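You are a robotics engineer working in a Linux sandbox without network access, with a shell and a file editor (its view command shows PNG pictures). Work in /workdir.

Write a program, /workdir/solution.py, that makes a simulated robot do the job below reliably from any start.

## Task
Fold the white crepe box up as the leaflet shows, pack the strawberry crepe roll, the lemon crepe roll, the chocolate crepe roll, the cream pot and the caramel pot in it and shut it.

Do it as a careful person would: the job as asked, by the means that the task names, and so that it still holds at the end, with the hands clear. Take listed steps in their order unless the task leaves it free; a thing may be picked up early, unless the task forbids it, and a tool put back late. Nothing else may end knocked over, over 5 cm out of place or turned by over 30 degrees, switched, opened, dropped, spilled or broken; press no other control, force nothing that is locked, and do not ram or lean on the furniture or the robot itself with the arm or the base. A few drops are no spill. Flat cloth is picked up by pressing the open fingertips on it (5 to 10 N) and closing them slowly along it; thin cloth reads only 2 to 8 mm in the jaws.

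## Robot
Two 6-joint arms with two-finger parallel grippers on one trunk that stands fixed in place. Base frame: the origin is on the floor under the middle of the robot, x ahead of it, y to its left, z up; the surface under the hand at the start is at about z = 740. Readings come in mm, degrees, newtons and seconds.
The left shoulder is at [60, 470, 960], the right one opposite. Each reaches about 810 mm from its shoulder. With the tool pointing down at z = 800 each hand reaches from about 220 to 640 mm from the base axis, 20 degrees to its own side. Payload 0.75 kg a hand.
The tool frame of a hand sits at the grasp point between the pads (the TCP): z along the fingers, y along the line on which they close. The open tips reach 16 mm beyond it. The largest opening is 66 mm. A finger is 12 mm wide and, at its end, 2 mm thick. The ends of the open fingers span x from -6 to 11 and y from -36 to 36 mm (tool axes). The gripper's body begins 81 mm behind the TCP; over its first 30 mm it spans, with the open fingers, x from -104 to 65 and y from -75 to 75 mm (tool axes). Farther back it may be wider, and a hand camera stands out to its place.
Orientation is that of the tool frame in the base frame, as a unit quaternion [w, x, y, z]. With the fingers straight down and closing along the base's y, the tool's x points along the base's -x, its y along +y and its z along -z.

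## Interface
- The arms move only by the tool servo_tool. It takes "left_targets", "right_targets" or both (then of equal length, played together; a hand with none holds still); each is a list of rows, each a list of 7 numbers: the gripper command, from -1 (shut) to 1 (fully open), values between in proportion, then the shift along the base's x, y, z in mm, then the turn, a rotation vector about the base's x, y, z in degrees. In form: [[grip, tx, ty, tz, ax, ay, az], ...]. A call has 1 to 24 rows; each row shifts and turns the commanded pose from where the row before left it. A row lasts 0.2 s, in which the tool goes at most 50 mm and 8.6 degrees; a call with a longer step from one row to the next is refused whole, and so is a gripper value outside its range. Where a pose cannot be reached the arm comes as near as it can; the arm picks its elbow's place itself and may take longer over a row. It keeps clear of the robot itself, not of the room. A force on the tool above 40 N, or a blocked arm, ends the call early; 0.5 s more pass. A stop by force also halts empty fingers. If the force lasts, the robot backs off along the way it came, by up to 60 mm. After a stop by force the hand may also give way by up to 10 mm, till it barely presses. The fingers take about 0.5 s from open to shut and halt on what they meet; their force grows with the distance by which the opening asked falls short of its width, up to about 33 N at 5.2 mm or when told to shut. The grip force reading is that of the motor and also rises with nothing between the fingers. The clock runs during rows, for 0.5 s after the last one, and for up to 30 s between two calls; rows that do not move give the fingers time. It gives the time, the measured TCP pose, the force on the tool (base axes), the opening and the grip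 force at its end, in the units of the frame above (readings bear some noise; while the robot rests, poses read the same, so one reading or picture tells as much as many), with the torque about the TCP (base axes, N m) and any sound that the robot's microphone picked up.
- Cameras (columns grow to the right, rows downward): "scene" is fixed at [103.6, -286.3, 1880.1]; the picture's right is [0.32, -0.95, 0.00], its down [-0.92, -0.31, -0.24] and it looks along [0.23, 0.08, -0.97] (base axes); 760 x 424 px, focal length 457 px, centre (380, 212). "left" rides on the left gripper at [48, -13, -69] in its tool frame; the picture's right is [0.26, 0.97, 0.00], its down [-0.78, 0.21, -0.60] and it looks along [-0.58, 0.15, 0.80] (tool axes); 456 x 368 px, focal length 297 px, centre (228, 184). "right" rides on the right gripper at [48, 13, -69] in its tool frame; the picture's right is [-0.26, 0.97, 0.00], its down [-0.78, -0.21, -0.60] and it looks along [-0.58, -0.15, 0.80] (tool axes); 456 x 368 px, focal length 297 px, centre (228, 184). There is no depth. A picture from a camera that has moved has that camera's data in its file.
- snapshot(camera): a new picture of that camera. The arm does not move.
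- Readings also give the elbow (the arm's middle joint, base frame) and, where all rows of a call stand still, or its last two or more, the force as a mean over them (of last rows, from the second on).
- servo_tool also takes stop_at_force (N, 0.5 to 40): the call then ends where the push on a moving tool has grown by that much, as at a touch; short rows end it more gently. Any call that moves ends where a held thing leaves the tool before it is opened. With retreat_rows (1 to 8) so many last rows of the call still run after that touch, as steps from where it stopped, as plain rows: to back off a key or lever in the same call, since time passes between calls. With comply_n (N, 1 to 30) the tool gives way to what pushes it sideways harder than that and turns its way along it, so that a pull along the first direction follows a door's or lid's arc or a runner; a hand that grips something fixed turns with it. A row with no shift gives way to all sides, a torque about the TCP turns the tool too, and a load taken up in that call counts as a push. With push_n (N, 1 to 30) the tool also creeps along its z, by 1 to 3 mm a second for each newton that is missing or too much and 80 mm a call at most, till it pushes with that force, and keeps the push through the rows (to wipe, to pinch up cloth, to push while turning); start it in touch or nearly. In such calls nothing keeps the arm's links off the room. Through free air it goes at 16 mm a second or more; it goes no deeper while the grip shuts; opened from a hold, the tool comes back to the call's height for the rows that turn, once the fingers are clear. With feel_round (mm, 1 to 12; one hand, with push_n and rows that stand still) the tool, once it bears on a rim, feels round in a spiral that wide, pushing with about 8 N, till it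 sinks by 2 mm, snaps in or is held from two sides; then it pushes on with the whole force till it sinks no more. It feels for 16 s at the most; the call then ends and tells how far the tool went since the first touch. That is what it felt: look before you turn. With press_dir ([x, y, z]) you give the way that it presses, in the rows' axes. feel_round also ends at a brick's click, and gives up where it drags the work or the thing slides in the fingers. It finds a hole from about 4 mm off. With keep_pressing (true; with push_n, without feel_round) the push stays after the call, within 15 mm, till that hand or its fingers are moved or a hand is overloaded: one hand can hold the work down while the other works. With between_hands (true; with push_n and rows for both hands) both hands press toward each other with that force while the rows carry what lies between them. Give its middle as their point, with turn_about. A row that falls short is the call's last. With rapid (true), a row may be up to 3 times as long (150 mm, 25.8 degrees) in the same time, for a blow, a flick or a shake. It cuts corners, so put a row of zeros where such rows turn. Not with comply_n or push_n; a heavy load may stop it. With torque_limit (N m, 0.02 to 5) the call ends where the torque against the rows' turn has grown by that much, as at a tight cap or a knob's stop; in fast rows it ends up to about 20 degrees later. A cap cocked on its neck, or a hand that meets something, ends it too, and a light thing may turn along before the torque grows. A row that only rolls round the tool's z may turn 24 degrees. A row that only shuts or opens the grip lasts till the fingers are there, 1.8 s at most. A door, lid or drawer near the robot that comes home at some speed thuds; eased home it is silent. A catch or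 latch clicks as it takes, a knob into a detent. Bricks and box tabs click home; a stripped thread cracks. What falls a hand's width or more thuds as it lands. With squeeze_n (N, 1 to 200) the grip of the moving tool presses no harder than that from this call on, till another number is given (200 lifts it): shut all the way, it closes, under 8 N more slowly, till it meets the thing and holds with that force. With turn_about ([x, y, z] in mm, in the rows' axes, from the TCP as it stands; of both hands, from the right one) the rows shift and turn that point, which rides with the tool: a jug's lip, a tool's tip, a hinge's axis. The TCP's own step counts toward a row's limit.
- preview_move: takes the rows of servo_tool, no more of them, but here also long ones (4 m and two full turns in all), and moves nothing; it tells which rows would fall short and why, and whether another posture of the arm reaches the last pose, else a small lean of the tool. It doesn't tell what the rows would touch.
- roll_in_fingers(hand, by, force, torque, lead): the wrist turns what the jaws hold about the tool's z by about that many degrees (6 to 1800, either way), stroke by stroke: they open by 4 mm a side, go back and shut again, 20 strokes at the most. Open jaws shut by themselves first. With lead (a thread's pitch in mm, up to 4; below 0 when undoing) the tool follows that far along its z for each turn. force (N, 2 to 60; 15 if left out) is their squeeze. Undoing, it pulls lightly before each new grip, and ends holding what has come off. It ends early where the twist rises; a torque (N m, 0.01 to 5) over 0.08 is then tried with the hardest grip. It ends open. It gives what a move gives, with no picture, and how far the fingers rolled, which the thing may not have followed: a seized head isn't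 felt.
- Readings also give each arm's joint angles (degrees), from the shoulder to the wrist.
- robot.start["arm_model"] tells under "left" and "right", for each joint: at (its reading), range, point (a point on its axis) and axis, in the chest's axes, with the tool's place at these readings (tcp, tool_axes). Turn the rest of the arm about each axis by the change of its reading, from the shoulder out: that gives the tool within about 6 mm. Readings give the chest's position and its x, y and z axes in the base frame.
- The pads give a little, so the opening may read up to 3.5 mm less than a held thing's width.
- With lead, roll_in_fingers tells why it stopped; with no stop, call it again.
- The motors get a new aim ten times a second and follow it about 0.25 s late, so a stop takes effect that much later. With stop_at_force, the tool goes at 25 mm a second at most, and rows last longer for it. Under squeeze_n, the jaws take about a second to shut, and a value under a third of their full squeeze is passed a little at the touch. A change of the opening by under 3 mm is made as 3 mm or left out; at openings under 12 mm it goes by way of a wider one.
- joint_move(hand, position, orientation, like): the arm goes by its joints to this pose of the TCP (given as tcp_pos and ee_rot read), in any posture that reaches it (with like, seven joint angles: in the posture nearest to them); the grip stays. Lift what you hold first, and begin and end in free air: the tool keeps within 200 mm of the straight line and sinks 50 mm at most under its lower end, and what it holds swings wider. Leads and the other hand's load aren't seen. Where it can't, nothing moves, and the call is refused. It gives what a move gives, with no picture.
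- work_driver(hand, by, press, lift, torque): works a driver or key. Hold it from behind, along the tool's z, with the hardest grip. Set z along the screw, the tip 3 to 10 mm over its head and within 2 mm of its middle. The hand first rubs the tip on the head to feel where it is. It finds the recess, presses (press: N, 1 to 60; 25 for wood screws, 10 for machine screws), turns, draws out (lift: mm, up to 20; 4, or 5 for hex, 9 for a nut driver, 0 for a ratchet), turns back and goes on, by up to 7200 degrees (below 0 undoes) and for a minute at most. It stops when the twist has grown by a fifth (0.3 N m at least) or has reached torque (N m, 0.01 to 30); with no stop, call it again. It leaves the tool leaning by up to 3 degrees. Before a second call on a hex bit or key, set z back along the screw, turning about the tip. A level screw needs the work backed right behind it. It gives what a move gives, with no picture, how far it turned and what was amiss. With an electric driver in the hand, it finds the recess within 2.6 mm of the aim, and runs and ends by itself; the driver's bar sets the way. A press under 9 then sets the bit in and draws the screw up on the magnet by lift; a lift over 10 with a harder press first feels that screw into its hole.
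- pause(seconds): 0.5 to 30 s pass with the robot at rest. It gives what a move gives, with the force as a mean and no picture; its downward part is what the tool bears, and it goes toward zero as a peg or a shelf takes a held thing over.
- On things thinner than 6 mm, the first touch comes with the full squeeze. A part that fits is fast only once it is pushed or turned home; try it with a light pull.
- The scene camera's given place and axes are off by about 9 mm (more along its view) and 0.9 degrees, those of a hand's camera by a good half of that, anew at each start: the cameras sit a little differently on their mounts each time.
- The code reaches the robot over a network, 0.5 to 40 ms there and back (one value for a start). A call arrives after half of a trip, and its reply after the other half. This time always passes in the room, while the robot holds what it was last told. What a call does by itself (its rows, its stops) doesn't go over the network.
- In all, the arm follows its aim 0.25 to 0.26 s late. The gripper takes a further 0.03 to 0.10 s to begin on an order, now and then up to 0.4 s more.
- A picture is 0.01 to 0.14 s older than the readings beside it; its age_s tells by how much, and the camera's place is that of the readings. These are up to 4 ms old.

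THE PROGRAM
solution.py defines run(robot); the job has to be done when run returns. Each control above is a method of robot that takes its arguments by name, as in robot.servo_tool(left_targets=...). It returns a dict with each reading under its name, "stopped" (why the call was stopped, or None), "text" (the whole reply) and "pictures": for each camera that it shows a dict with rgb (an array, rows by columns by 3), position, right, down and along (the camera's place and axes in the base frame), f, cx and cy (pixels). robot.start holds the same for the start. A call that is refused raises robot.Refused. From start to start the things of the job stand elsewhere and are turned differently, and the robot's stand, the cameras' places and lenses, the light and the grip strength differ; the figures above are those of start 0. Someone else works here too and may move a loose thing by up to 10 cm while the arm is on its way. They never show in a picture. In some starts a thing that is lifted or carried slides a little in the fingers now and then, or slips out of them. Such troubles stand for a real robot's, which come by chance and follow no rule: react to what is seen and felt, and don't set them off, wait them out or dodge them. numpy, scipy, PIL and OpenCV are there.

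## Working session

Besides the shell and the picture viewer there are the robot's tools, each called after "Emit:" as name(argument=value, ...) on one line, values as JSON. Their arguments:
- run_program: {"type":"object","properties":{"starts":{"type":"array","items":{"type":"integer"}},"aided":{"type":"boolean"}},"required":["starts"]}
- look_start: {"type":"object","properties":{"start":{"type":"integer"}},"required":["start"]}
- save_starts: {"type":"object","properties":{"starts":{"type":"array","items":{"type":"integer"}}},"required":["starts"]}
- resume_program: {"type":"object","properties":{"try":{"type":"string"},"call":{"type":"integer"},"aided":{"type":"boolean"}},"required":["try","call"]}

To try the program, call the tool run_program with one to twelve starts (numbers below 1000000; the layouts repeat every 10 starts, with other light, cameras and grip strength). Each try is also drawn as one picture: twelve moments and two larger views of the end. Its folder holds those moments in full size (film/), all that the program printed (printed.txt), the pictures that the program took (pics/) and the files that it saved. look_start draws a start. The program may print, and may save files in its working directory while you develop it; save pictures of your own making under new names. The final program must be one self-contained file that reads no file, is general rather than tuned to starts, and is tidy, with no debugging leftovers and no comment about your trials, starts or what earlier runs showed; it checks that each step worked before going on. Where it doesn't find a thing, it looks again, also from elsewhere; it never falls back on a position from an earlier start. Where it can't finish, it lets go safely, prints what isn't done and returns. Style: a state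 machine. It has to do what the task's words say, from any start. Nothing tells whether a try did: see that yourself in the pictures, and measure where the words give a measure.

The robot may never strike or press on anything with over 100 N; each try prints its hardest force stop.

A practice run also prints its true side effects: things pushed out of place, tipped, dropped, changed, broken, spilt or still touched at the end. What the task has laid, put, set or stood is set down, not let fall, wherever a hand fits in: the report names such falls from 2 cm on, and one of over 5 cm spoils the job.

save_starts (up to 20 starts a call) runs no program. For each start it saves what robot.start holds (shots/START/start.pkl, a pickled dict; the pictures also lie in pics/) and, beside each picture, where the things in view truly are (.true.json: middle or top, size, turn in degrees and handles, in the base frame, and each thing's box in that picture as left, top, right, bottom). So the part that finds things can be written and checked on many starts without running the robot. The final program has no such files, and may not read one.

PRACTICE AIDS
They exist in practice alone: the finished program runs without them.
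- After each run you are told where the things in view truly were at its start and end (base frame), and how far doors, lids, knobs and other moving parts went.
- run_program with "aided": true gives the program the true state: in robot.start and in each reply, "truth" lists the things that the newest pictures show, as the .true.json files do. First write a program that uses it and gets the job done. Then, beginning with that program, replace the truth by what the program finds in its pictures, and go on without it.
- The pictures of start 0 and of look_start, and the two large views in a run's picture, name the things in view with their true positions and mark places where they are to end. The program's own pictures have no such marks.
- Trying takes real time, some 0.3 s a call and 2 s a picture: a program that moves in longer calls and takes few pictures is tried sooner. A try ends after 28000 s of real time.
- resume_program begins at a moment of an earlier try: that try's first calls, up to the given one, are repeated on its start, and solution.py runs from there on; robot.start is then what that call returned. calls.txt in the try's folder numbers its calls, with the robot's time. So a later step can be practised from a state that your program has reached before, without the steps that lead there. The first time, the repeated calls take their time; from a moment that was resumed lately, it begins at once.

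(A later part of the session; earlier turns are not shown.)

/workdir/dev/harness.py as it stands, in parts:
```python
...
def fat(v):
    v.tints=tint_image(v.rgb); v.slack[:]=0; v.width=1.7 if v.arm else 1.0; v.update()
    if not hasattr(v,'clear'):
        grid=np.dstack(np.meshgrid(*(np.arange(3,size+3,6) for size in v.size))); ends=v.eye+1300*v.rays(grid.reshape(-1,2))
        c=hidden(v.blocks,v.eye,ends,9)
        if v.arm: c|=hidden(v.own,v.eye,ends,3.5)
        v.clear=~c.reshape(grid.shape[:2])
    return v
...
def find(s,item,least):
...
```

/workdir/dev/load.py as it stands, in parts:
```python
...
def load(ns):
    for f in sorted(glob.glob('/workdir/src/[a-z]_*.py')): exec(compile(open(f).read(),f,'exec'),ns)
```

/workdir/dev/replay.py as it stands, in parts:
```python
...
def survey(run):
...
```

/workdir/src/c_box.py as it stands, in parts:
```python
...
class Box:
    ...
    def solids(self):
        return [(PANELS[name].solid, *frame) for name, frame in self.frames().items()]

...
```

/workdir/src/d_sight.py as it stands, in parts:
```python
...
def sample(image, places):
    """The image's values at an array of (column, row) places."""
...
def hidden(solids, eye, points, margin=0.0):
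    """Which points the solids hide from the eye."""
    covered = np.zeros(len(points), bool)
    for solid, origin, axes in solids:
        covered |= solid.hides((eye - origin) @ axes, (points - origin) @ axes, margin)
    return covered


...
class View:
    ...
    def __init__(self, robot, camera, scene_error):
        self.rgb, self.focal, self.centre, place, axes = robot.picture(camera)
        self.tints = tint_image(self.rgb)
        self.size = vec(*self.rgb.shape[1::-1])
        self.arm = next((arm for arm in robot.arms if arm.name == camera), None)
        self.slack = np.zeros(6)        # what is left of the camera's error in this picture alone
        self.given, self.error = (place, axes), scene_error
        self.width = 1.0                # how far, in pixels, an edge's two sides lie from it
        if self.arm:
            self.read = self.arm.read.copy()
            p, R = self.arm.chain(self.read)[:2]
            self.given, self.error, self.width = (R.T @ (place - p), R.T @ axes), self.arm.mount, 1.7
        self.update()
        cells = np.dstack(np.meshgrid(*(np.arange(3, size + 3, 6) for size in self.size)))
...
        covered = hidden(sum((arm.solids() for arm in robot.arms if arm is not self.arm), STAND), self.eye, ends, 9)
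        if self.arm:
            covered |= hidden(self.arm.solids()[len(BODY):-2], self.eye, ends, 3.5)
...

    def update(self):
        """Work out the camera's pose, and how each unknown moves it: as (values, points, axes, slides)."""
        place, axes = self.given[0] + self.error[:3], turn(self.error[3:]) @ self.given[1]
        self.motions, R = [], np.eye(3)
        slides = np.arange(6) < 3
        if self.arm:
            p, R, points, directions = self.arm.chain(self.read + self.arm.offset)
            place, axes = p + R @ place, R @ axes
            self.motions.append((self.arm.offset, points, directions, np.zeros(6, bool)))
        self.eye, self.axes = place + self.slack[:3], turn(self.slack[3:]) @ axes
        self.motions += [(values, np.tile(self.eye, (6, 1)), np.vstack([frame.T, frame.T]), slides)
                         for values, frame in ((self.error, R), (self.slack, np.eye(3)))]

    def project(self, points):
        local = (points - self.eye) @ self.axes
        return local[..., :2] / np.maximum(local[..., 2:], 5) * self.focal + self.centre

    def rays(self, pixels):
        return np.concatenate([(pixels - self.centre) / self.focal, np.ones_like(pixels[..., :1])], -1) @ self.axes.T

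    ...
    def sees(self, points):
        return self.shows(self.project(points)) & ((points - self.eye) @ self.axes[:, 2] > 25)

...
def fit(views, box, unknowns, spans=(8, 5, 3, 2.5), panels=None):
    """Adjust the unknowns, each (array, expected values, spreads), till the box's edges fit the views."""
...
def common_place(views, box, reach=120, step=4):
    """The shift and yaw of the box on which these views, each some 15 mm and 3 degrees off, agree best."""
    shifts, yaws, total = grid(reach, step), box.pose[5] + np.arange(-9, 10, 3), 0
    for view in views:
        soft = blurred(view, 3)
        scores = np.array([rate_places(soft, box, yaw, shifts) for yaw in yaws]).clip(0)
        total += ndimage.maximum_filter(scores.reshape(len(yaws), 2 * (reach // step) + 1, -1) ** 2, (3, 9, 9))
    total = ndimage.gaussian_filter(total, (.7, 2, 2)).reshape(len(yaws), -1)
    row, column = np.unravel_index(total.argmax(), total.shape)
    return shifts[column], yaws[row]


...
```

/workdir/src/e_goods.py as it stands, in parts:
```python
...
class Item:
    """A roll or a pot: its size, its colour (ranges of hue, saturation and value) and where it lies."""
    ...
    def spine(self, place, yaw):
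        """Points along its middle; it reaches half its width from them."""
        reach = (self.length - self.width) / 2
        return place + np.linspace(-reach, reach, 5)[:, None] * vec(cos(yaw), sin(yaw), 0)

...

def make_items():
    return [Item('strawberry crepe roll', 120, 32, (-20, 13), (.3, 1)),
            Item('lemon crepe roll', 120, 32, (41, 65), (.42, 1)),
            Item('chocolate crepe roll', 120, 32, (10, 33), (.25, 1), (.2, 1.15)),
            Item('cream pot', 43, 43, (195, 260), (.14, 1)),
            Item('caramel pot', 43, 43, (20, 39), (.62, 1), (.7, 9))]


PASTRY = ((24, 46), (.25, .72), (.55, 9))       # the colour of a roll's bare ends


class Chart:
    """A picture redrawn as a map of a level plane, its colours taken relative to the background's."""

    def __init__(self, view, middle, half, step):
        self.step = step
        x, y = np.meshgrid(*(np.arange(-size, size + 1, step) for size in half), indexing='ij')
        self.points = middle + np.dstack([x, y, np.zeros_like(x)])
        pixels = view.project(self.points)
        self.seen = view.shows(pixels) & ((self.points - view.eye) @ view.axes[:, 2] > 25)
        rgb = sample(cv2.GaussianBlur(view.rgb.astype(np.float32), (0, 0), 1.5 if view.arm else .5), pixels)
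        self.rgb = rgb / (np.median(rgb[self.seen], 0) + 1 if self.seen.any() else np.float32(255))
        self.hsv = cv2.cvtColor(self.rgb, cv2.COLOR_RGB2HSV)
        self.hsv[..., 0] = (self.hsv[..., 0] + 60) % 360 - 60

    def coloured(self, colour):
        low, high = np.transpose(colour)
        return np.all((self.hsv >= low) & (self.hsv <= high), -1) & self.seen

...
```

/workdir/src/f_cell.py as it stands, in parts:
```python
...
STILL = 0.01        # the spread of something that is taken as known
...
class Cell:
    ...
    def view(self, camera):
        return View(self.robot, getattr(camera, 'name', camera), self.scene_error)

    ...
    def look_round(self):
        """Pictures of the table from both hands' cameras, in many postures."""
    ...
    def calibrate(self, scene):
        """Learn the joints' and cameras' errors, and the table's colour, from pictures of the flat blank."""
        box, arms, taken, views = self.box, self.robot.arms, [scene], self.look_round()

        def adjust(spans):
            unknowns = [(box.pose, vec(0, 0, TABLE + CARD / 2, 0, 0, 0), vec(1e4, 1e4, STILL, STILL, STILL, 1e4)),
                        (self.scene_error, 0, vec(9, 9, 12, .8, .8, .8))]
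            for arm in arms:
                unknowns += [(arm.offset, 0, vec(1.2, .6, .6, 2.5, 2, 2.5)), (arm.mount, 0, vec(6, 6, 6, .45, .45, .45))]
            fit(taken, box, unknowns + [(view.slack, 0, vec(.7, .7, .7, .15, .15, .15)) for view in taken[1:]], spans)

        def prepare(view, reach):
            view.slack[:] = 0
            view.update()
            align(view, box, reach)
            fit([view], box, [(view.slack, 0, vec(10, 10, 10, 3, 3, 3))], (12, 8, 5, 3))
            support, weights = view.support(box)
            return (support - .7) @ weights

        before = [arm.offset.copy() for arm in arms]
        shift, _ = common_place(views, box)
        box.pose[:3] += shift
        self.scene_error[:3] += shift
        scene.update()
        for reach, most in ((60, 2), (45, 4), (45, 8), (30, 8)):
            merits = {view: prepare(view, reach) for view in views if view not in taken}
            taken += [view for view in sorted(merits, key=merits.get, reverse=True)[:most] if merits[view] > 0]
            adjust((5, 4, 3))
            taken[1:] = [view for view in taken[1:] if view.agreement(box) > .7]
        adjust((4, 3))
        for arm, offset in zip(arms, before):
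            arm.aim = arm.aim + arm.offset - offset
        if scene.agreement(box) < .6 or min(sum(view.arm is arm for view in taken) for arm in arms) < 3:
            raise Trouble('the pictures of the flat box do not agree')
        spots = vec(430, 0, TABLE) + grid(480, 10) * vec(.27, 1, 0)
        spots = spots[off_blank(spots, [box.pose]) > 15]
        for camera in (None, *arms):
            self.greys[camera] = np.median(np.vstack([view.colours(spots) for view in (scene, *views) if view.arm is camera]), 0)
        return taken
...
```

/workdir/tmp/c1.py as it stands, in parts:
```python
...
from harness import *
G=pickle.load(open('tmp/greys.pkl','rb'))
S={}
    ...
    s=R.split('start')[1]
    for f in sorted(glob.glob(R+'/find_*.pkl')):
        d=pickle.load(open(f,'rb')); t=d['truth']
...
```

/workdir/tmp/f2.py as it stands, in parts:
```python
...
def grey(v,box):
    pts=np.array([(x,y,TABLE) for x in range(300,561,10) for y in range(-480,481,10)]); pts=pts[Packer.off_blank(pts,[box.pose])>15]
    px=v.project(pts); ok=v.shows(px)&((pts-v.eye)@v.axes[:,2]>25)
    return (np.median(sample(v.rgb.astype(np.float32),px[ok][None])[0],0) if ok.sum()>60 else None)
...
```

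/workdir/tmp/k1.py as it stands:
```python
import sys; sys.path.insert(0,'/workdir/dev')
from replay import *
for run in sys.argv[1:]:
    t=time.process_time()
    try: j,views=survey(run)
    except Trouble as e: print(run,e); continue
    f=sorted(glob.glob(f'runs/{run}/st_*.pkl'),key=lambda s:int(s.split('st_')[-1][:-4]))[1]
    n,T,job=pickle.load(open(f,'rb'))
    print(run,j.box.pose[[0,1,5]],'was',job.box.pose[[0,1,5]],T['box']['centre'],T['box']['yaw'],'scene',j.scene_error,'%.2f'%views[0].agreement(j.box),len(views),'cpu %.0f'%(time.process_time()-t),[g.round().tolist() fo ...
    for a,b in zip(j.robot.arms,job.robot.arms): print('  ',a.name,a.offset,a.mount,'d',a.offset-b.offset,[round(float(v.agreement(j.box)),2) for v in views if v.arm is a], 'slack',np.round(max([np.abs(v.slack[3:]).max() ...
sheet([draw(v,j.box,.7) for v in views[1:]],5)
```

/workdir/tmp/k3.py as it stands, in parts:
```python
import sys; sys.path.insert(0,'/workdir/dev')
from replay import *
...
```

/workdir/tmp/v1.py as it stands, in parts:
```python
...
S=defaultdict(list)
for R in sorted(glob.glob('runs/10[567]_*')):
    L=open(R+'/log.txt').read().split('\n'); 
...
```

View /workdir/tmp/m1.png

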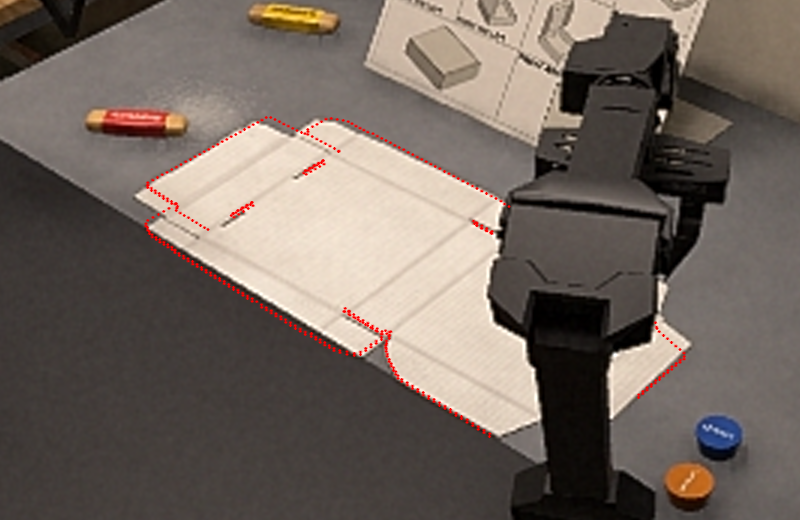

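```bash
cd /workdir; python3 - <<'E'
p='src/d_sight.py'; s=open(p).read()
old=s[s.index("        self.update()\n        cells ="):s.index("    def update(self):")]
new='''        self.others = sum((arm.solids() for arm in robot.arms if arm is not self.arm), STAND)
        self.update()
        self.mask()

    def mask(self):
        """Work out which parts of the picture the robot itself covers."""
        cells = np.dstack(np.meshgrid(*(np.arange(3, size + 3, 6) for size in self.size)))
        ends = self.eye + 4000 * self.rays(cells.reshape(-1, 2))
        covered = hidden(self.others, self.eye, ends, 9)
        if self.arm:
            covered |= hidden(self.arm.solids()[len(BODY):-2], self.eye, ends, 3.5)
        self.clear = ~covered.reshape(cells.shape[:2])

'''
s=s.replace(old,new)
s=s.replace('"""The shift and yaw of the box on which','"""The shift of the box on which').replace('''    row, column = np.unravel_index(total.argmax(), total.shape)
    return shifts[column], yaws[row]
''','''    return shifts[total.max(0).argmax()]
''')
open(p,'w').write(s)
p='src/f_cell.py'; s=open(p).read()
s=s.replace("shift, _ = common_place","shift = common_place")
s=s.replace('''        def adjust(spans):
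            unknowns = [(box.pose, vec(0, 0, TABLE + CARD / 2, 0, 0, 0), vec(1e4, 1e4, STILL, STILL, STILL, 1e4)),
                        (self.scene_error, 0, vec(9, 9, 12, .8, .8, .8))]
''','''        scene_error = (self.scene_error, 0, vec(9, 9, 12, .9, .9, .9))

        def adjust(spans):
            unknowns = [(box.pose, vec(0, 0, TABLE + CARD / 2, 0, 0, 0), vec(1e4, 1e4, STILL, STILL, STILL, 1e4)), scene_error]
''').replace('''self.look_round()

        scene_error''','''self.look_round()
        scene_error''')
s=s.replace('''            adjust((5, 4, 3))
''','''            adjust((5, 4, 3))
            scene.mask()
            fit([scene], box, [scene_error], (16, 10, 6))
''')
open(p,'w').write(s)
E
python3 tmp/k1.py 105_start{0,1,3,8,9,15,16,19,30,27} | cut -c1-220
```

```text
105_start0 [392.6 158.2  -1.4] was [390.9 159.   -1.4] [397.0, 154.0, 741.0] 178.0 scene [ 7.3  0.6 -7.6  0.9  0.4 -0.8] 0.98 15 cpu 20 [[128.0, 120.0, 114.0], [89.0, 87.0, 89.0], [92.0, 85.0, 81.0]]
   left [-0.1 -0.2  0.2 -0.7  1.6 -0.5] [-2.4  1.  -3.7  0.3 -0.1  0. ] d [-0.1 -0.  -0.   0.  -0.  -0.1] [0.95, 0.95, 0.94, 0.92, 0.87, 0.92, 0.86] slack 0.06
   right [-0.8 -0.   0.   3.6  0.3 -2.4] [-4.7 -4.   5.5  0.2 -0.3 -0.1] d [-0.2  0.1 -0.1  0.   0.  -0.2] [0.94, 0.97, 0.91, 0.91, 0.88, 0.83, 0.85] slack 0.07
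105_start1 [485.4 -18.1   2.3] was [485.6 -18.2   2.3] [487.0, -20.0, 741.0] -178.0 scene [  4.6 -10.2  -0.9  -0.3  -0.3   0.8] 0.98 15 cpu 20 [[133.0, 125.0, 115.0], [103.0, 96.0, 89.0], [126.0, 118.0, 109.0]]
   left [-0.3  0.2 -0.2  0.3  1.   0.4] [ 6.2 -0.6  0.7  0.   0.3 -0. ] d [ 0.   0.   0.  -0.   0.   0.1] [0.92, 0.95, 0.95, 0.94, 0.76, 0.79, 0.97] slack 0.06
   right [ 1.9  0.2 -0.2 -3.2 -1.3  1.7] [-1.4 -1.9 -0.6  0.2  0.1  0.1] d [ 0. -0.  0. -0.  0.  0.] [0.97, 0.97, 0.99, 0.98, 0.98, 0.95, 0.95] slack 0.07
105_start3 [447.4  92.8   5.8] was [447.6  92.4   5.9] [446.0, 94.0, 741.0] -174.0 scene [ 0.1  2.4  2.   0.3  0.1 -0.1] 0.99 14 cpu 19 [[127.0, 117.0, 112.0], [118.0, 113.0, 108.0], [95.0, 88.0, 85.0]]
   left [-0.7  0.1 -0.3  3.1 -0.2  0.9] [-12.3   7.5   1.9  -0.1   0.5  -0.1] d [ 0.1  0.  -0.  -0.1  0.   0. ] [0.93, 0.94, 0.92, 0.85, 0.8, 0.93] slack 0.08
   right [ 1.6  0.3 -0.4 -3.3 -1.1  1.4] [-8.7  1.2  5.2 -0.3  0.5  0. ] d [ 0.  -0.   0.   0.  -0.   0.1] [0.97, 0.93, 0.96, 0.73, 0.95, 0.95, 0.92] slack 0.07
105_start8 [340.9 120.  -18.3] was [339.  121.3 -18.2] [338.0, 122.0, 741.0] 162.0 scene [ 1.  -2.4  6.5 -0.2 -0.4 -0.6] 0.98 14 cpu 19 [[113.0, 110.0, 111.0], [101.0, 102.0, 104.0], [113.0, 111.0, 112.0]]
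   left [ 1.  -0.2  0.  -2.4 -1.3 -1.1] [-2.9  2.9  1.3  0.1 -1.   0. ] d [-0.2 -0.2 -0.1 -0.2 -0.1 -0.3] [0.96, 0.87, 0.91, 0.8, 0.87, 0.88, 0.67] slack 0.09
   right [-0.9 -0.1 -0.1  1.7  0.8 -2.2] [ 1.2 -4.7  3.1 -0.3 -0.3 -0. ] d [-0.2  0.  -0.  -0.   0.   0. ] [0.97, 0.97, 0.83, 0.96, 0.93, 0.87] slack 0.08
105_start9 [377.9  82.6 -27.5] was [377.6  83.1 -27.6] [373.0, 83.0, 741.0] 152.0 scene [  5.3  -1.8 -16.1  -0.2  -0.7  -0.1] 0.94 15 cpu 18 [[108.0, 105.0, 101.0], [106.0, 104.0, 101.0], [103.0, 100.0, 96.0]]
   left [ 1.7  0.2 -0.2 -4.  -1.8 -1.7] [-2.4 -0.7 -0.   0.  -0.4  0.1] d [ 0.   0.1 -0.1  0.  -0.   0.1] [0.94, 0.91, 0.89, 0.87, 0.87, 0.85, 0.82] slack 0.09
   right [ 0.9  0.2 -0.4 -2.1 -1.4  0.6] [-6.7  3.7  4.8  0.1  0.  -0. ] d [-0.1  0.1 -0.  -0.  -0.  -0.2] [0.96, 0.96, 0.97, 0.97, 0.9, 0.91, 0.89] slack 0.08
105_start15 [399.3  12.6 -21.2] was [399.3  12.8 -21.2] [403.0, 8.0, 741.0] 158.0 scene [ 3.6  4.2  2.9  0.3 -0.5 -0.1] 0.93 15 cpu 18 [[135.0, 134.0, 130.0], [110.0, 104.0, 97.0], [110.0, 116.0, 115.0]]
   left [-0.3 -0.   0.1 -0.9  2.3 -1.8] [ 7.2 -4.8 -5.5 -0.8  0.1  0.1] d [ 0.  0.  0.  0. -0. -0.] [0.94, 0.9, 0.92, 0.93, 0.91, 0.9, 0.84] slack 0.09
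   right [-0.2  0.1 -0.1  2.3 -0.7 -2.3] [ 7.   0.5 -0.7 -0.2  0.1 -0.1] d [ 0.   0.  -0.1 -0.1  0.1  0. ] [0.9, 0.92, 0.96, 0.9, 0.89, 0.9, 0.88] slack 0.07
105_start16 [438.1  30.2  -5.5] was [438.5  30.   -5.6] [437.0, 29.0, 741.0] 175.0 scene [ -1.9   6.  -11.6   0.4  -0.4   1.1] 0.94 15 cpu 19 [[141.0, 143.0, 146.0], [116.0, 113.0, 112.0], [112.0, 106.0, 103.0]]
   left [ 1.   0.1  0.2 -3.  -1.   1. ] [ 1.3  2.7 -5.2  0.2 -0.5 -0. ] d [ 0.  -0.   0.1  0.   0.   0. ] [0.91, 0.93, 0.91, 0.96, 0.93, 0.9, 0.77] slack 0.07
   right [-0.4  0.2 -0.3  1.9  0.1  1.1] [-0.8 -1.8  4.4 -0.2 -0.2  0. ] d [ 0. -0.  0.  0. -0. -0.] [0.95, 0.96, 0.94, 0.95, 0.97, 0.94, 0.93] slack 0.09
105_start19 [377.4  82.9 -27.6] was [377.5  82.7 -27.5] [373.0, 83.0, 741.0] 152.0 scene [ 1.   4.8  8.9 -0.7 -0.   0. ] 0.97 14 cpu 17 [[109.0, 106.0, 102.0], [100.0, 95.0, 90.0], [99.0, 96.0, 93.0]]
   left [ 1.8  0.1 -0.1 -4.  -1.8 -1.7] [-2.8 -0.4  3.6 -0.1  0.2  0.1] d [-0. -0.  0. -0. -0. -0.] [0.94, 0.9, 0.9, 0.87, 0.86, 0.83, 0.85] slack 0.07
   right [ 1.   0.1 -0.2 -2.  -1.5  0. ] [ 2.1 -2.2  0.5 -0.1  0.1  0. ] d [-0.  -0.   0.   0.  -0.1 -0.1] [0.98, 0.93, 0.97, 0.98, 0.97, 0.96] slack 0.07
105_start30 [392.4 158.6  -1.5] was [391.1 160.2  -1.5] [397.0, 154.0, 741.0] 178.0 scene [  7.8 -16.2 -18.6   0.6   0.   -0. ] 0.96 15 cpu 18 [[111.0, 106.0, 101.0], [86.0, 81.0, 76.0], [90.0, 83.0, 76.0]]
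   left [-0.2 -0.2  0.2 -0.8  1.7 -1. ] [ 8.   5.5 -3.7  0.   0.5 -0. ] d [ 0.  -0.1  0.   0.2 -0.1 -0.2] [0.93, 0.93, 0.93, 0.94, 0.83, 0.91, 0.83] slack 0.08
   right [-0.6 -0.1  0.   3.8  0.2 -2.8] [-0.1  0.7 -6.1 -0.4 -0.2 -0.1] d [-0.2  0.  -0.  -0.   0.  -0.2] [0.94, 0.91, 0.73, 0.97, 0.9, 0.84, 0.94] slack 0.09
105_start27 [383.6 115.8   1.9] was [399.3 132.   -0.3] [382.0, 119.0, 741.0] -178.0 scene [ 5.6  8.7 -7.7 -0.4  0.8  0.1] 0.94 15 cpu 17 [[117.0, 108.0, 104.0], [100.0, 87.0, 81.0], [82.0, 80.0, 78.0]]
   left [-0.  -0.1  0.2  1.5 -1.1 -0.9] [-0.3  2.9  2.8  0.1 -0.1  0. ] d [ 0.7 -0.3  0.3  1.3  0.7  1.9] [0.96, 0.96, 0.96, 0.86, 0.9, 0.94, 0.85] slack 0.07
   right [-0.2  0.   0.1  0.2  0.2  2.3] [-1.   0.8  3.9  0.3  0.2  0.1] d [-0.2 -0.1  0.1 -0.8  0.8 -1.4] [0.95, 0.9, 0.84, 0.93, 0.95, 0.93, 0.88] slack 0.07
```

```bash
cd /workdir; python3 - <<'E'
p='src/e_goods.py'; s=open(p).read()
a=s.index('def make_items'); b=s.index('    def coloured')
s=s[:a]+'''def make_items():
    return [Item('strawberry crepe roll', 120, 32, (-15, 14), (.25, 1)),
            Item('lemon crepe roll', 120, 32, (41, 60), (.4, 1)),
            Item('chocolate crepe roll', 120, 32, (12, 29), (.12, .95), (.12, 1.7)),
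            Item('cream pot', 43, 43, (205, 245), (.14, 1)),
            Item('caramel pot', 43, 43, (23, 35), (.64, 1), (.55, 9))]


PASTRY = ((27, 42), (.28, .74), (.45, 9))       # the colour of a roll's bare ends


class Chart:
    """A picture redrawn as a map of a level plane, its colours taken relative to the table's grey."""

    def __init__(self, view, grey, middle, half, step):
        self.step = step
        x, y = np.meshgrid(*(np.arange(-size, size + 1, step) for size in half), indexing='ij')
        self.points = middle + np.dstack([x, y, np.zeros_like(x)])
        self.seen = view.sees(self.points)
        rgb = cv2.GaussianBlur((view.rgb / grey).astype(np.float32), (0, 0), 1.5 if view.arm else .5)
        self.hsv = cv2.cvtColor(sample(rgb, view.project(self.points)), cv2.COLOR_RGB2HSV)
        self.hsv[..., 0] = (self.hsv[..., 0] + 60) % 360 - 60

'''+s[b:]
open(p,'w').write(s)
E
cat > tmp/g0.py <<'E'
import sys; sys.path.insert(0,'/workdir/dev')
from replay import *
G={}
for run in sorted(glob.glob('runs/105_*')):
    j,v=survey(run[5:]); G[run.split('start')[1]]={(k.name if k else 'scene'):g for k,g in j.greys.items()}
pickle.dump(G,open('tmp/greys.pkl','wb'))
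E
python3 tmp/g0.py
cat > tmp/c2.py <<'E'
import sys,glob,os; sys.path.insert(0,'/workdir/dev')
from harness import *
G=pickle.load(open('tmp/greys.pkl','rb')); S={}
for R in sorted(glob.glob('runs/10[567]_*')):
    s=R.split('start')[1]
    for f in sorted(glob.glob(R+'/find_*.pkl')):
        d=pickle.load(open(f,'rb')); t=d['truth']
        if not t: continue
        v=fat(d['view']); k=v.arm.name if v.arm else 'scene'
        it=[i for i in make_items() if i.name==d['item']][0]
        c=np.array(t['centre'])*d['flip']; yaw=t.get('yaw',0)*d['flip'][1]
        ch=Chart(v,G[s][k],d['middle'],(d['half'],)*2,2) if v.arm else Chart(v,G[s][k],vec(490,0,TABLE+12),(300,720),3)
        fd=ch.find(it,.2); vis=v.sees(it.spine(c,yaw)).mean()
        kind='scene' if not v.arm else 'held' if c[2]>760 else 'near' if d['half']<100 else 'seek' if d['half']>200 else 'view'
        S.setdefault(kind,[]).append(f"{R[5:8]}_{s}/{f[-8:-4]} {it.name[:3]} v{vis:.1f} {ch.score:.2f} "+('-' if fd is None else '%d,%d'%tuple((fd[0]-c)[:2])))
for k,x in S.items(): print(k); print('   ','; '.join(x))
E
python3 tmp/c2.py
```

```text
view
    105_0/0036 cre v1.0 0.99 2,6; 105_0/0052 cre v1.0 0.99 1,7; 105_0/0057 cho v1.0 0.97 1,8; 105_0/0074 cho v1.0 0.95 4,8; 105_0/0214 lem v1.0 0.98 -4,4; 105_0/0231 lem v1.0 0.97 -8,3; 105_1/0036 str v1.0 0.99 0,-1; 105_1/0053 str v1.0 0.99 0,1; 105_1/0058 cre v1.0 0.99 6,2; 105_1/0075 cre v1.0 1.00 7,6; 105_1/0080 lem v1.0 0.99 -2,1; 105_1/0097 lem v1.0 0.98 -4,0; 105_15/0036 cre v1.0 0.54 9,7; 105_15/0052 cre v1.0 0.93 1,7; 105_15/0058 str v1.0 0.89 -8,3; 105_15/0073 str v1.0 0.84 -9,3; 105_15/0091 lem v1.0 1.00 -6,5; 105_15/0106 lem v1.0 0.99 -10,4; 105_16/0042 str v1.0 0.98 1,-2; 105_16/0057 str v1.0 0.99 3,2; 105_19/0036 cho v1.0 0.81 5,3; 105_19/0054 cho v1.0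 0.96 8,0; 105_19/0060 lem v1.0 0.99 7,-3; 105_19/0078 lem v1.0 0.99 5,-2; 105_19/0084 str v1.0 0.99 7,0; 105_19/0101 str v1.0 0.99 7,-3; 105_2/0038 str v1.0 0.98 -7,-2; 105_2/0054 str v1.0 0.99 -7,-1; 105_2/0059 lem v1.0 0.98 -5,-1; 105_2/0075 lem v1.0 0.99 -5,-2; 105_2/0080 cho v1.0 0.99 1,-2; 105_2/0098 cho v1.0 0.98 3,-5; 105_27/0066 cre v1.0 0.99 6,2; 105_27/0114 cre v1.0 0.99 7,4; 105_27/0154 cre v1.0 0.99 7,6; 105_27/0170 cre v1.0 0.99 9,8; 105_27/0205 car v1.0 0.99 7,8; 105_27/0220 car v1.0 0.99 8,6; 105_27/0255 cho v0.8 0.88 12,11; 105_27/0272 cho v1.0 0.95 12,5; 105_3/0036 cre v1.0 0.99 8,0; 105_3/0051 cre v1.0 0.99 9,2; 105_3/0056 lem v1.0 0.96 3,-2; 105_3/0074 lem v1.0 0.95 5,-2; 105_3/0079 cho v1.0 0.97 6,1; 105_3/0098 cho v1.0 0.95 12,1; 105_30/0036 cre v1.0 1.00 -1,4; 105_30/0050 cre v1.0 0.99 0,5; 105_30/0065 cho v1.0 0.94 0,10; 105_4/0036 cre v1.0 0.99 6,3; 105_4/0052 cre v1.0 0.99 6,-1; 105_4/0057 cho v1.0 0.98 4,0; 105_4/0073 cho v1.0 0.99 2,-3; 105_4/0079 str v1.0 0.95 6,-7; 105_4/0097 str v1.0 0.94 9,-6; 105_8/0036 cho v1.0 0.98 0,-2; 105_8/0052 cho v1.0 0.97 0,1; 105_8/0057 car v1.0 0.99 3,1; 105_8/0071 car v1.0 0.99 1,-4; 105_8/0077 cre v1.0 1.00 0,0; 105_8/0095 cre v1.0 1.00 -1,0; 105_9/0036 cho v1.0 0.79 5,3; 105_9/0053 cho v1.0 0.94 10,0; 105_9/0058 lem v1.0 0.97 5,-1; 105_9/0074 str v1.0 0.79 6,-2; 105_9/0092 str v1.0 0.95 7,1; 107_4/0599 str v1.0 0.97 7,-5; 107_4/0618 str v1.0 0.95 1,-4; 107_4/0623 lem v1.0 0.97 7,-4; 107_4/0640 lem v1.0 0.90 1,-10; 107_4/0645 cho v1.0 0.98 4,1; 107_4/0664 cho v1.0 0.96 3,0; 107_4/0672 cre v1.0 0.98 6,-3; 107_4/0690 cre v1.0 0.99 2,2; 107_4/0698 car v1.0 0.99 8,-1; 107_4/0715 car v1.0 0.99 8,-1; 107_4/0732 car v1.0 0.99 8,-1; 107_4/0749 car v1.0 0.99 8,-1
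near
    105_0/0040 cre v1.0 0.98 2,6; 105_0/0061 cho v0.8 0.86 11,16; 105_0/0218 lem v0.8 0.81 -12,0; 105_1/0040 str v1.0 0.89 4,-5; 105_1/0062 cre v1.0 0.99 6,2; 105_1/0084 lem v0.8 0.86 -2,-9; 105_15/0040 cre v1.0 0.68 1,9; 105_15/0062 str v0.8 0.73 -14,9; 105_15/0094 lem v1.0 0.91 -8,5; 105_16/0046 str v0.8 0.83 -3,-10; 105_19/0040 cho v0.8 0.85 1,11; 105_19/0064 lem v1.0 0.86 1,-1; 105_19/0087 str v0.8 0.82 9,12; 105_2/0042 str v0.8 0.77 -13,4; 105_2/0062 lem v0.8 0.77 -9,3; 105_2/0084 cho v0.8 0.78 11,4; 105_27/0070 cre v0.0 0.00 -; 105_27/0158 cre v1.0 0.99 7,4; 105_27/0207 car v1.0 0.99 7,4; 105_27/0259 cho v0.8 0.76 16,11; 105_3/0039 cre v1.0 0.96 10,0; 105_3/0060 lem v0.6 0.72 13,2; 105_3/0083 cho v0.8 0.73 16,-3; 105_30/0038 cre v1.0 0.99 -1,4; 105_30/0069 cho v0.0 0.00 -; 105_4/0040 cre v1.0 0.99 8,1; 105_4/0061 cho v0.8 0.84 12,0; 105_4/0083 str v0.6 0.76 10,-15; 105_8/0038 cho v0.8 0.82 10,-4; 105_8/0059 car v1.0 1.00 3,1; 105_8/0081 cre v1.0 0.99 0,0; 105_9/0040 cho v0.8 0.78 1,13; 105_9/0062 lem v0.0 0.00 -; 105_9/0078 str v0.8 0.80 4,-10; 107_4/0603 str v0.6 0.78 15,-9; 107_4/0627 lem v0.8 0.83 21,-4; 107_4/0649 cho v0.8 0.82 10,9; 107_4/0676 cre v1.0 0.99 6,-3; 107_4/0702 car v1.0 1.00 8,-1; 107_4/0719 car v1.0 0.99 8,-1; 107_4/0736 car v1.0 0.99 8,-1; 107_4/0753 car v1.0 0.99 8,-1
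held
    105_0/0046 cre v1.0 0.80 3,6; 105_0/0067 cho v0.8 0.66 12,5; 105_0/0224 lem v0.8 0.29 -1,3; 105_1/0046 str v0.8 0.54 4,1; 105_1/0068 cre v1.0 0.75 8,8; 105_1/0091 lem v1.0 0.53 -1,-5; 105_15/0046 cre v1.0 0.76 1,4; 105_15/0068 str v0.4 0.19 -; 105_15/0099 lem v0.6 0.43 -1,7; 105_16/0051 str v0.8 0.64 -5,-5; 105_19/0047 cho v0.8 0.61 18,0; 105_19/0072 lem v0.6 0.19 -; 105_19/0095 str v0.4 -0.00 -; 105_2/0048 str v0.6 0.00 -; 105_2/0068 lem v0.6 0.03 -; 105_2/0091 cho v0.6 0.06 -; 105_27/0163 cre v1.0 0.74 10,4; 105_27/0214 car v1.0 0.47 7,1; 105_27/0265 cho v0.4 0.01 -; 105_3/0046 cre v1.0 0.77 9,1; 105_3/0067 lem v0.8 0.62 14,5; 105_3/0091 cho v0.4 0.01 -; 105_30/0043 cre v1.0 0.79 -1,5; 105_4/0045 cre v1.0 0.72 9,0; 105_4/0067 cho v0.8 0.22 -4,-5; 105_4/0090 str v0.6 0.57 17,-10; 105_8/0045 cho v0.8 0.62 11,-1; 105_8/0064 car v1.0 0.62 -3,-3; 105_8/0088 cre v1.0 0.76 -1,0; 105_9/0047 cho v0.4 0.00 -; 105_9/0086 str v0.6 0.00 -; 107_4/0611 str v0.8 0.50 3,-13; 107_4/0633 lem v0.8 0.53 2,-17; 107_4/0657 cho v0.4 0.33 10,5; 107_4/0683 cre v1.0 0.81 5,0
scene
    105_15/0076 str v1.0 0.62 -17,-10; 105_15/0108 str v1.0 0.62 -17,-10; 105_15/0121 str v1.0 0.62 -17,-10; 105_15/0217 str v1.0 0.62 -17,-10; 105_15/0298 str v1.0 0.62 -17,-10; 105_15/0341 str v1.0 0.62 -17,-10; 105_15/0417 str v1.0 0.61 -17,-10; 105_15/0524 str v1.0 0.62 -17,-10; 105_15/0594 str v1.0 0.62 -17,-10; 105_15/0662 str v1.0 0.62 -17,-10; 105_16/0033 lem v1.0 0.62 7,11; 105_16/0059 str v1.0 0.60 5,14; 105_16/0084 str v1.0 0.60 5,14; 105_16/0109 str v1.0 0.60 5,14; 105_16/0134 str v1.0 0.60 5,-16; 105_27/0033 str v1.0 0.61 -4,1; 105_27/0045 lem v1.0 0.60 24,29; 105_27/0081 str v1.0 0.61 -4,1; 105_27/0093 lem v1.0 0.60 0,11; 105_27/0121 str v1.0 0.61 -4,1; 105_27/0133 lem v1.0 0.60 0,11; 105_27/0172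 str v1.0 0.61 -4,1; 105_27/0184 lem v1.0 0.60 0,11; 105_27/0222 str v1.0 0.61 -4,1; 105_27/0234 lem v1.0 0.60 0,11; 105_27/0274 str v1.0 0.61 -4,1; 105_27/0286 lem v1.0 0.60 0,11; 105_27/0305 str v1.0 0.61 -4,1; 105_27/0317 lem v1.0 0.60 0,11; 105_27/0438 str v1.0 0.61 -4,1; 105_27/0450 lem v1.0 0.60 0,11; 105_27/0565 str v1.0 0.61 -4,1; 105_27/0577 lem v1.0 0.60 0,11; 105_27/0628 str v1.0 0.61 -4,1; 105_27/0640 lem v1.0 0.60 0,11; 105_27/0728 str v1.0 0.61 -4,1; 105_27/0740 lem v1.0 0.60 24,29; 105_27/0790 str v1.0 0.61 -4,1; 105_27/0802 lem v1.0 0.60 0,11; 105_27/0867 str v1.0 0.61 -4,1; 105_27/0879 lem v1.0 0.60 0,11; 105_27/0932 str v1.0 0.61 -4,1; 105_27/0944 lem v1.0 0.60 0,11; 105_27/1018 str v1.0 0.61 -4,1; 105_27/1030 lem v1.0 0.60 24,29; 105_27/1087 str v1.0 0.61 -4,1; 105_27/1099 lem v1.0 0.61 0,11; 105_30/0053 cho v1.0 0.61 1,1; 105_30/0078 cho v1.0 0.61 0,-4; 105_30/0100 cho v1.0 0.61 -12,20; 105_30/0194 cho v1.0 0.60 -12,20; 105_30/0430 cho v1.0 0.61 -12,20; 105_30/0508 cho v1.0 0.62 -9,23; 105_30/0545 cho v1.0 0.61 0,-1; 107_4/0666 cho v1.0 0.27 1,-2; 107_4/0692 cho v1.0 0.27 1,-2; 107_4/0709 cho v1.0 0.27 1,-2; 107_4/0726 cho v1.0 0.26 1,-2; 107_4/0743 cho v1.0 0.26 1,-2
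seek
    105_15/0078 str v0.0 0.00 -; 105_15/0081 str v0.2 0.01 -; 105_15/0084 str v0.0 -0.00 -; 105_15/0087 str v1.0 0.98 -11,5; 105_15/0110 str v0.0 0.00 -; 105_15/0113 str v0.2 -0.00 -; 105_15/0116 str v0.0 0.00 -; 105_15/0119 str v1.0 0.99 -9,5; 105_15/0123 str v0.0 0.00 -; 105_15/0126 str v0.2 0.03 -; 105_15/0129 str v0.0 -0.00 -; 105_15/0132 str v1.0 0.99 -9,5; 105_15/0219 str v0.0 0.00 -; 105_15/0222 str v0.2 0.02 -; 105_15/0225 str v0.0 0.00 -; 105_15/0228 str v1.0 0.98 -9,5; 105_15/0300 str v0.0 0.00 -; 105_15/0303 str v0.2 0.00 -; 105_15/0306 str v0.0 0.00 -; 105_15/0309 str v1.0 0.98 -9,5; 105_15/0343 str v0.0 0.00 -; 105_15/0346 str v0.2 0.01 -; 105_15/0349 str v0.0 -0.00 -; 105_15/0352 str v1.0 0.99 -9,5; 105_15/0419 str v0.0 0.00 -; 105_15/0422 str v0.0 0.00 -; 105_15/0425 str v0.0 0.00 -; 105_15/0428 str v1.0 0.98 -9,3; 105_15/0526 str v0.0 -0.00 -; 105_15/0529 str v0.0 -0.00 -; 105_15/0532 str v0.0 0.00 -; 105_15/0535 str v1.0 0.98 -9,3; 105_15/0596 str v0.0 0.00 -; 105_15/0599 str v0.0 -0.00 -; 105_15/0602 str v0.0 0.00 -; 105_15/0605 str v1.0 0.98 -9,5; 105_15/0664 str v0.0 -0.00 -; 105_15/0667 str v0.2 0.01 -; 105_15/0670 str v0.0 0.00 -; 105_15/0673 str v1.0 0.99 -9,5; 105_16/0035 lem v0.0 0.00 -; 105_16/0038 lem v1.0 0.95 4,-1; 105_16/0061 str v0.0 -0.00 -; 105_16/0064 str v0.4 0.07 -; 105_16/0067 str v0.0 0.00 -; 105_16/0070 str v1.0 0.95 1,4; 105_16/0073 str v0.0 -0.00 -; 105_16/0076 str v0.2 0.19 -; 105_16/0079 str v0.0 0.01 -; 105_16/0086 str v0.0 -0.00 -; 105_16/0089 str v0.2 0.04 -; 105_16/0092 str v0.0 0.00 -; 105_16/0095 str v1.0 0.95 1,4; 105_16/0098 str v0.0 0.00 -; 105_16/0101 str v0.2 0.18 -; 105_16/0104 str v0.0 0.01 -; 105_16/0111 str v0.0 -0.00 -; 105_16/0114 str v0.2 0.02 -; 105_16/0117 str v0.0 0.00 -; 105_16/0120 str v1.0 0.95 1,4;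 105_16/0123 str v0.0 0.02 -; 105_16/0126 str v0.2 0.13 -; 105_16/0129 str v0.0 0.00 -; 105_16/0136 str v0.0 -0.00 -; 105_16/0139 str v0.2 0.03 -; 105_16/0142 str v0.0 0.00 -; 105_16/0145 str v1.0 0.96 1,4; 105_16/0148 str v0.0 0.00 -; 105_16/0151 str v0.2 0.17 -; 105_16/0154 str v0.0 0.01 -; 105_27/0035 str v0.0 -0.00 -; 105_27/0038 str v0.6 0.42 6,10; 105_27/0041 str v0.0 0.00 -; 105_27/0044 str v1.0 0.94 2,14; 105_27/0047 lem v0.0 -0.00 -; 105_27/0050 lem v0.4 0.00 -; 105_27/0053 lem v0.0 0.00 -; 105_27/0056 lem v1.0 0.00 -; 105_27/0059 lem v0.0 0.00 -; 105_27/0062 lem v1.0 0.77 14,7; 105_27/0083 str v0.0 -0.00 -; 105_27/0086 str v0.6 0.48 8,14; 105_27/0089 str v0.0 0.01 -; 105_27/0092 str v1.0 0.94 2,14; 105_27/0095 lem v0.0 -0.00 -; 105_27/0098 lem v0.4 0.00 -; 105_27/0101 lem v0.0 0.00 -; 105_27/0104 lem v1.0 0.00 -; 105_27/0107 lem v0.0 -0.00 -; 105_27/0110 lem v1.0 0.78 14,7; 105_27/0123 str v0.0 -0.00 -; 105_27/0126 str v0.6 0.47 8,14; 105_27/0129 str v0.0 0.01 -; 105_27/0132 str v1.0 0.96 4,12; 105_27/0135 lem v0.0 -0.00 -; 105_27/0138 lem v0.4 0.00 -; 105_27/0141 lem v0.0 0.00 -; 105_27/0144 lem v1.0 0.00 -; 105_27/0147 lem v0.0 -0.00 -; 105_27/0150 lem v1.0 0.80 14,7; 105_27/0174 str v0.0 -0.00 -; 105_27/0177 str v0.6 0.49 8,16; 105_27/0180 str v0.0 0.00 -; 105_27/0183 str v1.0 0.94 2,12; 105_27/0186 lem v0.0 -0.00 -; 105_27/0189 lem v0.4 0.00 -; 105_27/0192 lem v0.0 0.00 -; 105_27/0195 lem v1.0 0.00 -; 105_27/0198 lem v0.0 0.00 -; 105_27/0201 lem v1.0 0.77 12,7; 105_27/0224 str v0.0 -0.00 -; 105_27/0227 str v0.6 0.49 8,16; 105_27/0230 str v0.0 0.00 -; 105_27/0233 str v1.0 0.94 2,12; 105_27/0236 lem v0.0 -0.00 -; 105_27/0239 lem v0.4 0.00 -; 105_27/0242 lem v0.0 0.00 -; 105_27/0245 lem v1.0 -0.00 -; 105_27/0248 lem v0.0 -0.00 -; 105_27/0251 lem v1.0 0.78 14,7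; 105_27/0276 str v0.0 -0.00 -; 105_27/0279 str v0.6 0.47 8,16; 105_27/0282 str v0.0 -0.00 -; 105_27/0285 str v1.0 0.96 2,12; 105_27/0288 lem v0.0 -0.00 -; 105_27/0291 lem v0.4 0.00 -; 105_27/0294 lem v0.0 -0.00 -; 105_27/0297 lem v1.0 -0.00 -; 105_27/0300 lem v0.0 -0.00 -; 105_27/0303 lem v1.0 0.78 14,7; 105_27/0307 str v0.0 -0.00 -; 105_27/0310 str v0.6 0.48 8,14; 105_27/0313 str v0.0 -0.00 -; 105_27/0316 str v1.0 0.95 2,14; 105_27/0319 lem v0.0 -0.00 -; 105_27/0322 lem v0.4 0.00 -; 105_27/0325 lem v0.0 -0.00 -; 105_27/0328 lem v1.0 -0.00 -; 105_27/0331 lem v0.0 -0.00 -; 105_27/0334 lem v1.0 0.78 14,7; 105_27/0440 str v0.0 -0.00 -; 105_27/0443 str v0.6 0.46 6,14; 105_27/0446 str v0.0 -0.00 -; 105_27/0449 str v1.0 0.94 2,12; 105_27/0452 lem v0.0 -0.00 -; 105_27/0455 lem v0.4 0.00 -; 105_27/0458 lem v0.0 -0.00 -; 105_27/0461 lem v1.0 -0.00 -; 105_27/0464 lem v0.0 -0.00 -; 105_27/0467 lem v1.0 0.79 14,7; 105_27/0567 str v0.0 -0.00 -; 105_27/0570 str v0.8 0.48 10,14; 105_27/0573 str v0.0 -0.00 -; 105_27/0576 str v1.0 0.95 2,12; 105_27/0579 lem v0.0 -0.00 -; 105_27/0582 lem v0.4 0.00 -; 105_27/0585 lem v0.0 -0.00 -; 105_27/0588 lem v1.0 0.00 -; 105_27/0591 lem v0.0 -0.00 -; 105_27/0594 lem v1.0 0.77 14,7; 105_27/0630 str v0.0 0.00 -; 105_27/0633 str v0.6 0.47 6,16; 105_27/0636 str v0.0 -0.00 -; 105_27/0639 str v1.0 0.95 4,12; 105_27/0642 lem v0.0 0.00 -; 105_27/0645 lem v0.4 0.00 -; 105_27/0648 lem v0.0 -0.00 -; 105_27/0651 lem v1.0 -0.00 -; 105_27/0654 lem v0.0 -0.00 -; 105_27/0657 lem v1.0 0.77 14,7; 105_27/0730 str v0.0 0.00 -; 105_27/0733 str v0.8 0.48 8,16; 105_27/0736 str v0.0 -0.00 -; 105_27/0739 str v1.0 0.95 2,14; 105_27/0742 lem v0.0 -0.00 -; 105_27/0745 lem v0.4 0.00 -; 105_27/0748 lem v0.0 -0.00 -; 105_27/0751 lem v1.0 0.00 -; 105_27/0754 lem v0.0 -0.00 -; 105_27/0757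 lem v1.0 0.77 14,7; 105_27/0792 str v0.0 -0.00 -; 105_27/0795 str v0.6 0.47 8,14; 105_27/0798 str v0.0 -0.00 -; 105_27/0801 str v1.0 0.96 4,12; 105_27/0804 lem v0.0 -0.00 -; 105_27/0807 lem v0.4 0.00 -; 105_27/0810 lem v0.0 -0.00 -; 105_27/0813 lem v1.0 0.00 -; 105_27/0816 lem v0.0 -0.00 -; 105_27/0819 lem v1.0 0.77 14,7; 105_27/0869 str v0.2 -0.00 -; 105_27/0872 str v0.6 0.45 6,12; 105_27/0875 str v0.0 -0.00 -; 105_27/0878 str v1.0 0.94 2,14; 105_27/0881 lem v0.0 0.00 -; 105_27/0884 lem v0.4 0.00 -; 105_27/0887 lem v0.0 -0.00 -; 105_27/0890 lem v1.0 -0.00 -; 105_27/0893 lem v0.0 -0.00 -; 105_27/0896 lem v1.0 0.78 14,7; 105_27/0934 str v0.0 -0.00 -; 105_27/0937 str v0.6 0.46 8,12; 105_27/0940 str v0.0 -0.00 -; 105_27/0943 str v1.0 0.95 2,12; 105_27/0946 lem v0.0 -0.00 -; 105_27/0949 lem v0.4 0.00 -; 105_27/0952 lem v0.0 -0.00 -; 105_27/0955 lem v1.0 0.00 -; 105_27/0958 lem v0.0 -0.00 -; 105_27/0961 lem v1.0 0.79 14,7; 105_27/1020 str v0.0 -0.00 -; 105_27/1023 str v0.6 0.43 6,14; 105_27/1026 str v0.0 -0.00 -; 105_27/1029 str v1.0 0.95 4,12; 105_27/1032 lem v0.0 -0.00 -; 105_27/1035 lem v0.4 0.00 -; 105_27/1038 lem v0.0 -0.00 -; 105_27/1041 lem v1.0 0.00 -; 105_27/1044 lem v0.0 -0.00 -; 105_27/1047 lem v1.0 0.79 14,7; 105_27/1089 str v0.0 -0.00 -; 105_27/1092 str v0.6 0.46 6,16; 105_27/1095 str v0.0 0.00 -; 105_27/1098 str v1.0 0.95 4,12; 105_27/1101 lem v0.0 -0.00 -; 105_27/1104 lem v0.4 0.00 -; 105_27/1107 lem v0.0 -0.00 -; 105_27/1110 lem v1.0 0.00 -; 105_27/1113 lem v0.0 0.00 -; 105_27/1116 lem v1.0 0.79 14,7; 105_30/0055 cho v0.0 0.00 -; 105_30/0058 cho v0.0 -0.00 -; 105_30/0061 cho v0.8 0.57 -2,16; 105_30/0080 cho v0.0 0.00 -; 105_30/0083 cho v0.0 -0.00 -; 105_30/0086 cho v1.0 0.08 -; 105_30/0089 cho v0.0 0.03 -; 105_30/0092 cho v1.0 0.03 -; 105_30/0095 cho v0.0 0.01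 -; 105_30/0098 cho v1.0 0.77 -1,8; 105_30/0102 cho v0.0 0.00 -; 105_30/0105 cho v0.0 -0.00 -; 105_30/0108 cho v1.0 0.08 -; 105_30/0111 cho v0.0 0.03 -; 105_30/0114 cho v1.0 0.02 -; 105_30/0117 cho v0.0 0.02 -; 105_30/0120 cho v1.0 0.76 -1,8; 105_30/0196 cho v0.0 0.00 -; 105_30/0199 cho v0.0 -0.00 -; 105_30/0202 cho v1.0 0.08 -; 105_30/0205 cho v0.0 0.02 -; 105_30/0208 cho v1.0 0.02 -; 105_30/0211 cho v0.0 0.01 -; 105_30/0214 cho v1.0 0.74 -1,8; 105_30/0432 cho v0.0 0.00 -; 105_30/0435 cho v0.0 0.00 -; 105_30/0438 cho v1.0 0.08 -; 105_30/0441 cho v0.0 0.03 -; 105_30/0444 cho v1.0 0.03 -; 105_30/0447 cho v0.0 0.01 -; 105_30/0450 cho v1.0 0.76 1,10; 105_30/0510 cho v0.0 0.00 -; 105_30/0513 cho v0.0 -0.00 -; 105_30/0516 cho v1.0 0.08 -; 105_30/0519 cho v0.0 0.03 -; 105_30/0522 cho v1.0 0.03 -; 105_30/0525 cho v0.0 0.02 -; 105_30/0528 cho v1.0 0.76 -1,8; 105_30/0547 cho v0.0 0.00 -; 105_30/0550 cho v0.0 -0.00 -; 105_30/0553 cho v1.0 0.08 -; 105_30/0556 cho v0.0 0.02 -; 105_30/0559 cho v1.0 0.03 -; 105_30/0562 cho v0.0 0.01 -; 105_30/0565 cho v1.0 0.76 1,10; 107_4/0668 cho v1.0 0.99 3,-2; 107_4/0694 cho v1.0 0.99 3,-4; 107_4/0711 cho v1.0 0.99 3,-4; 107_4/0728 cho v1.0 0.99 3,-4; 107_4/0745 cho v1.0 1.00 3,-4
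```

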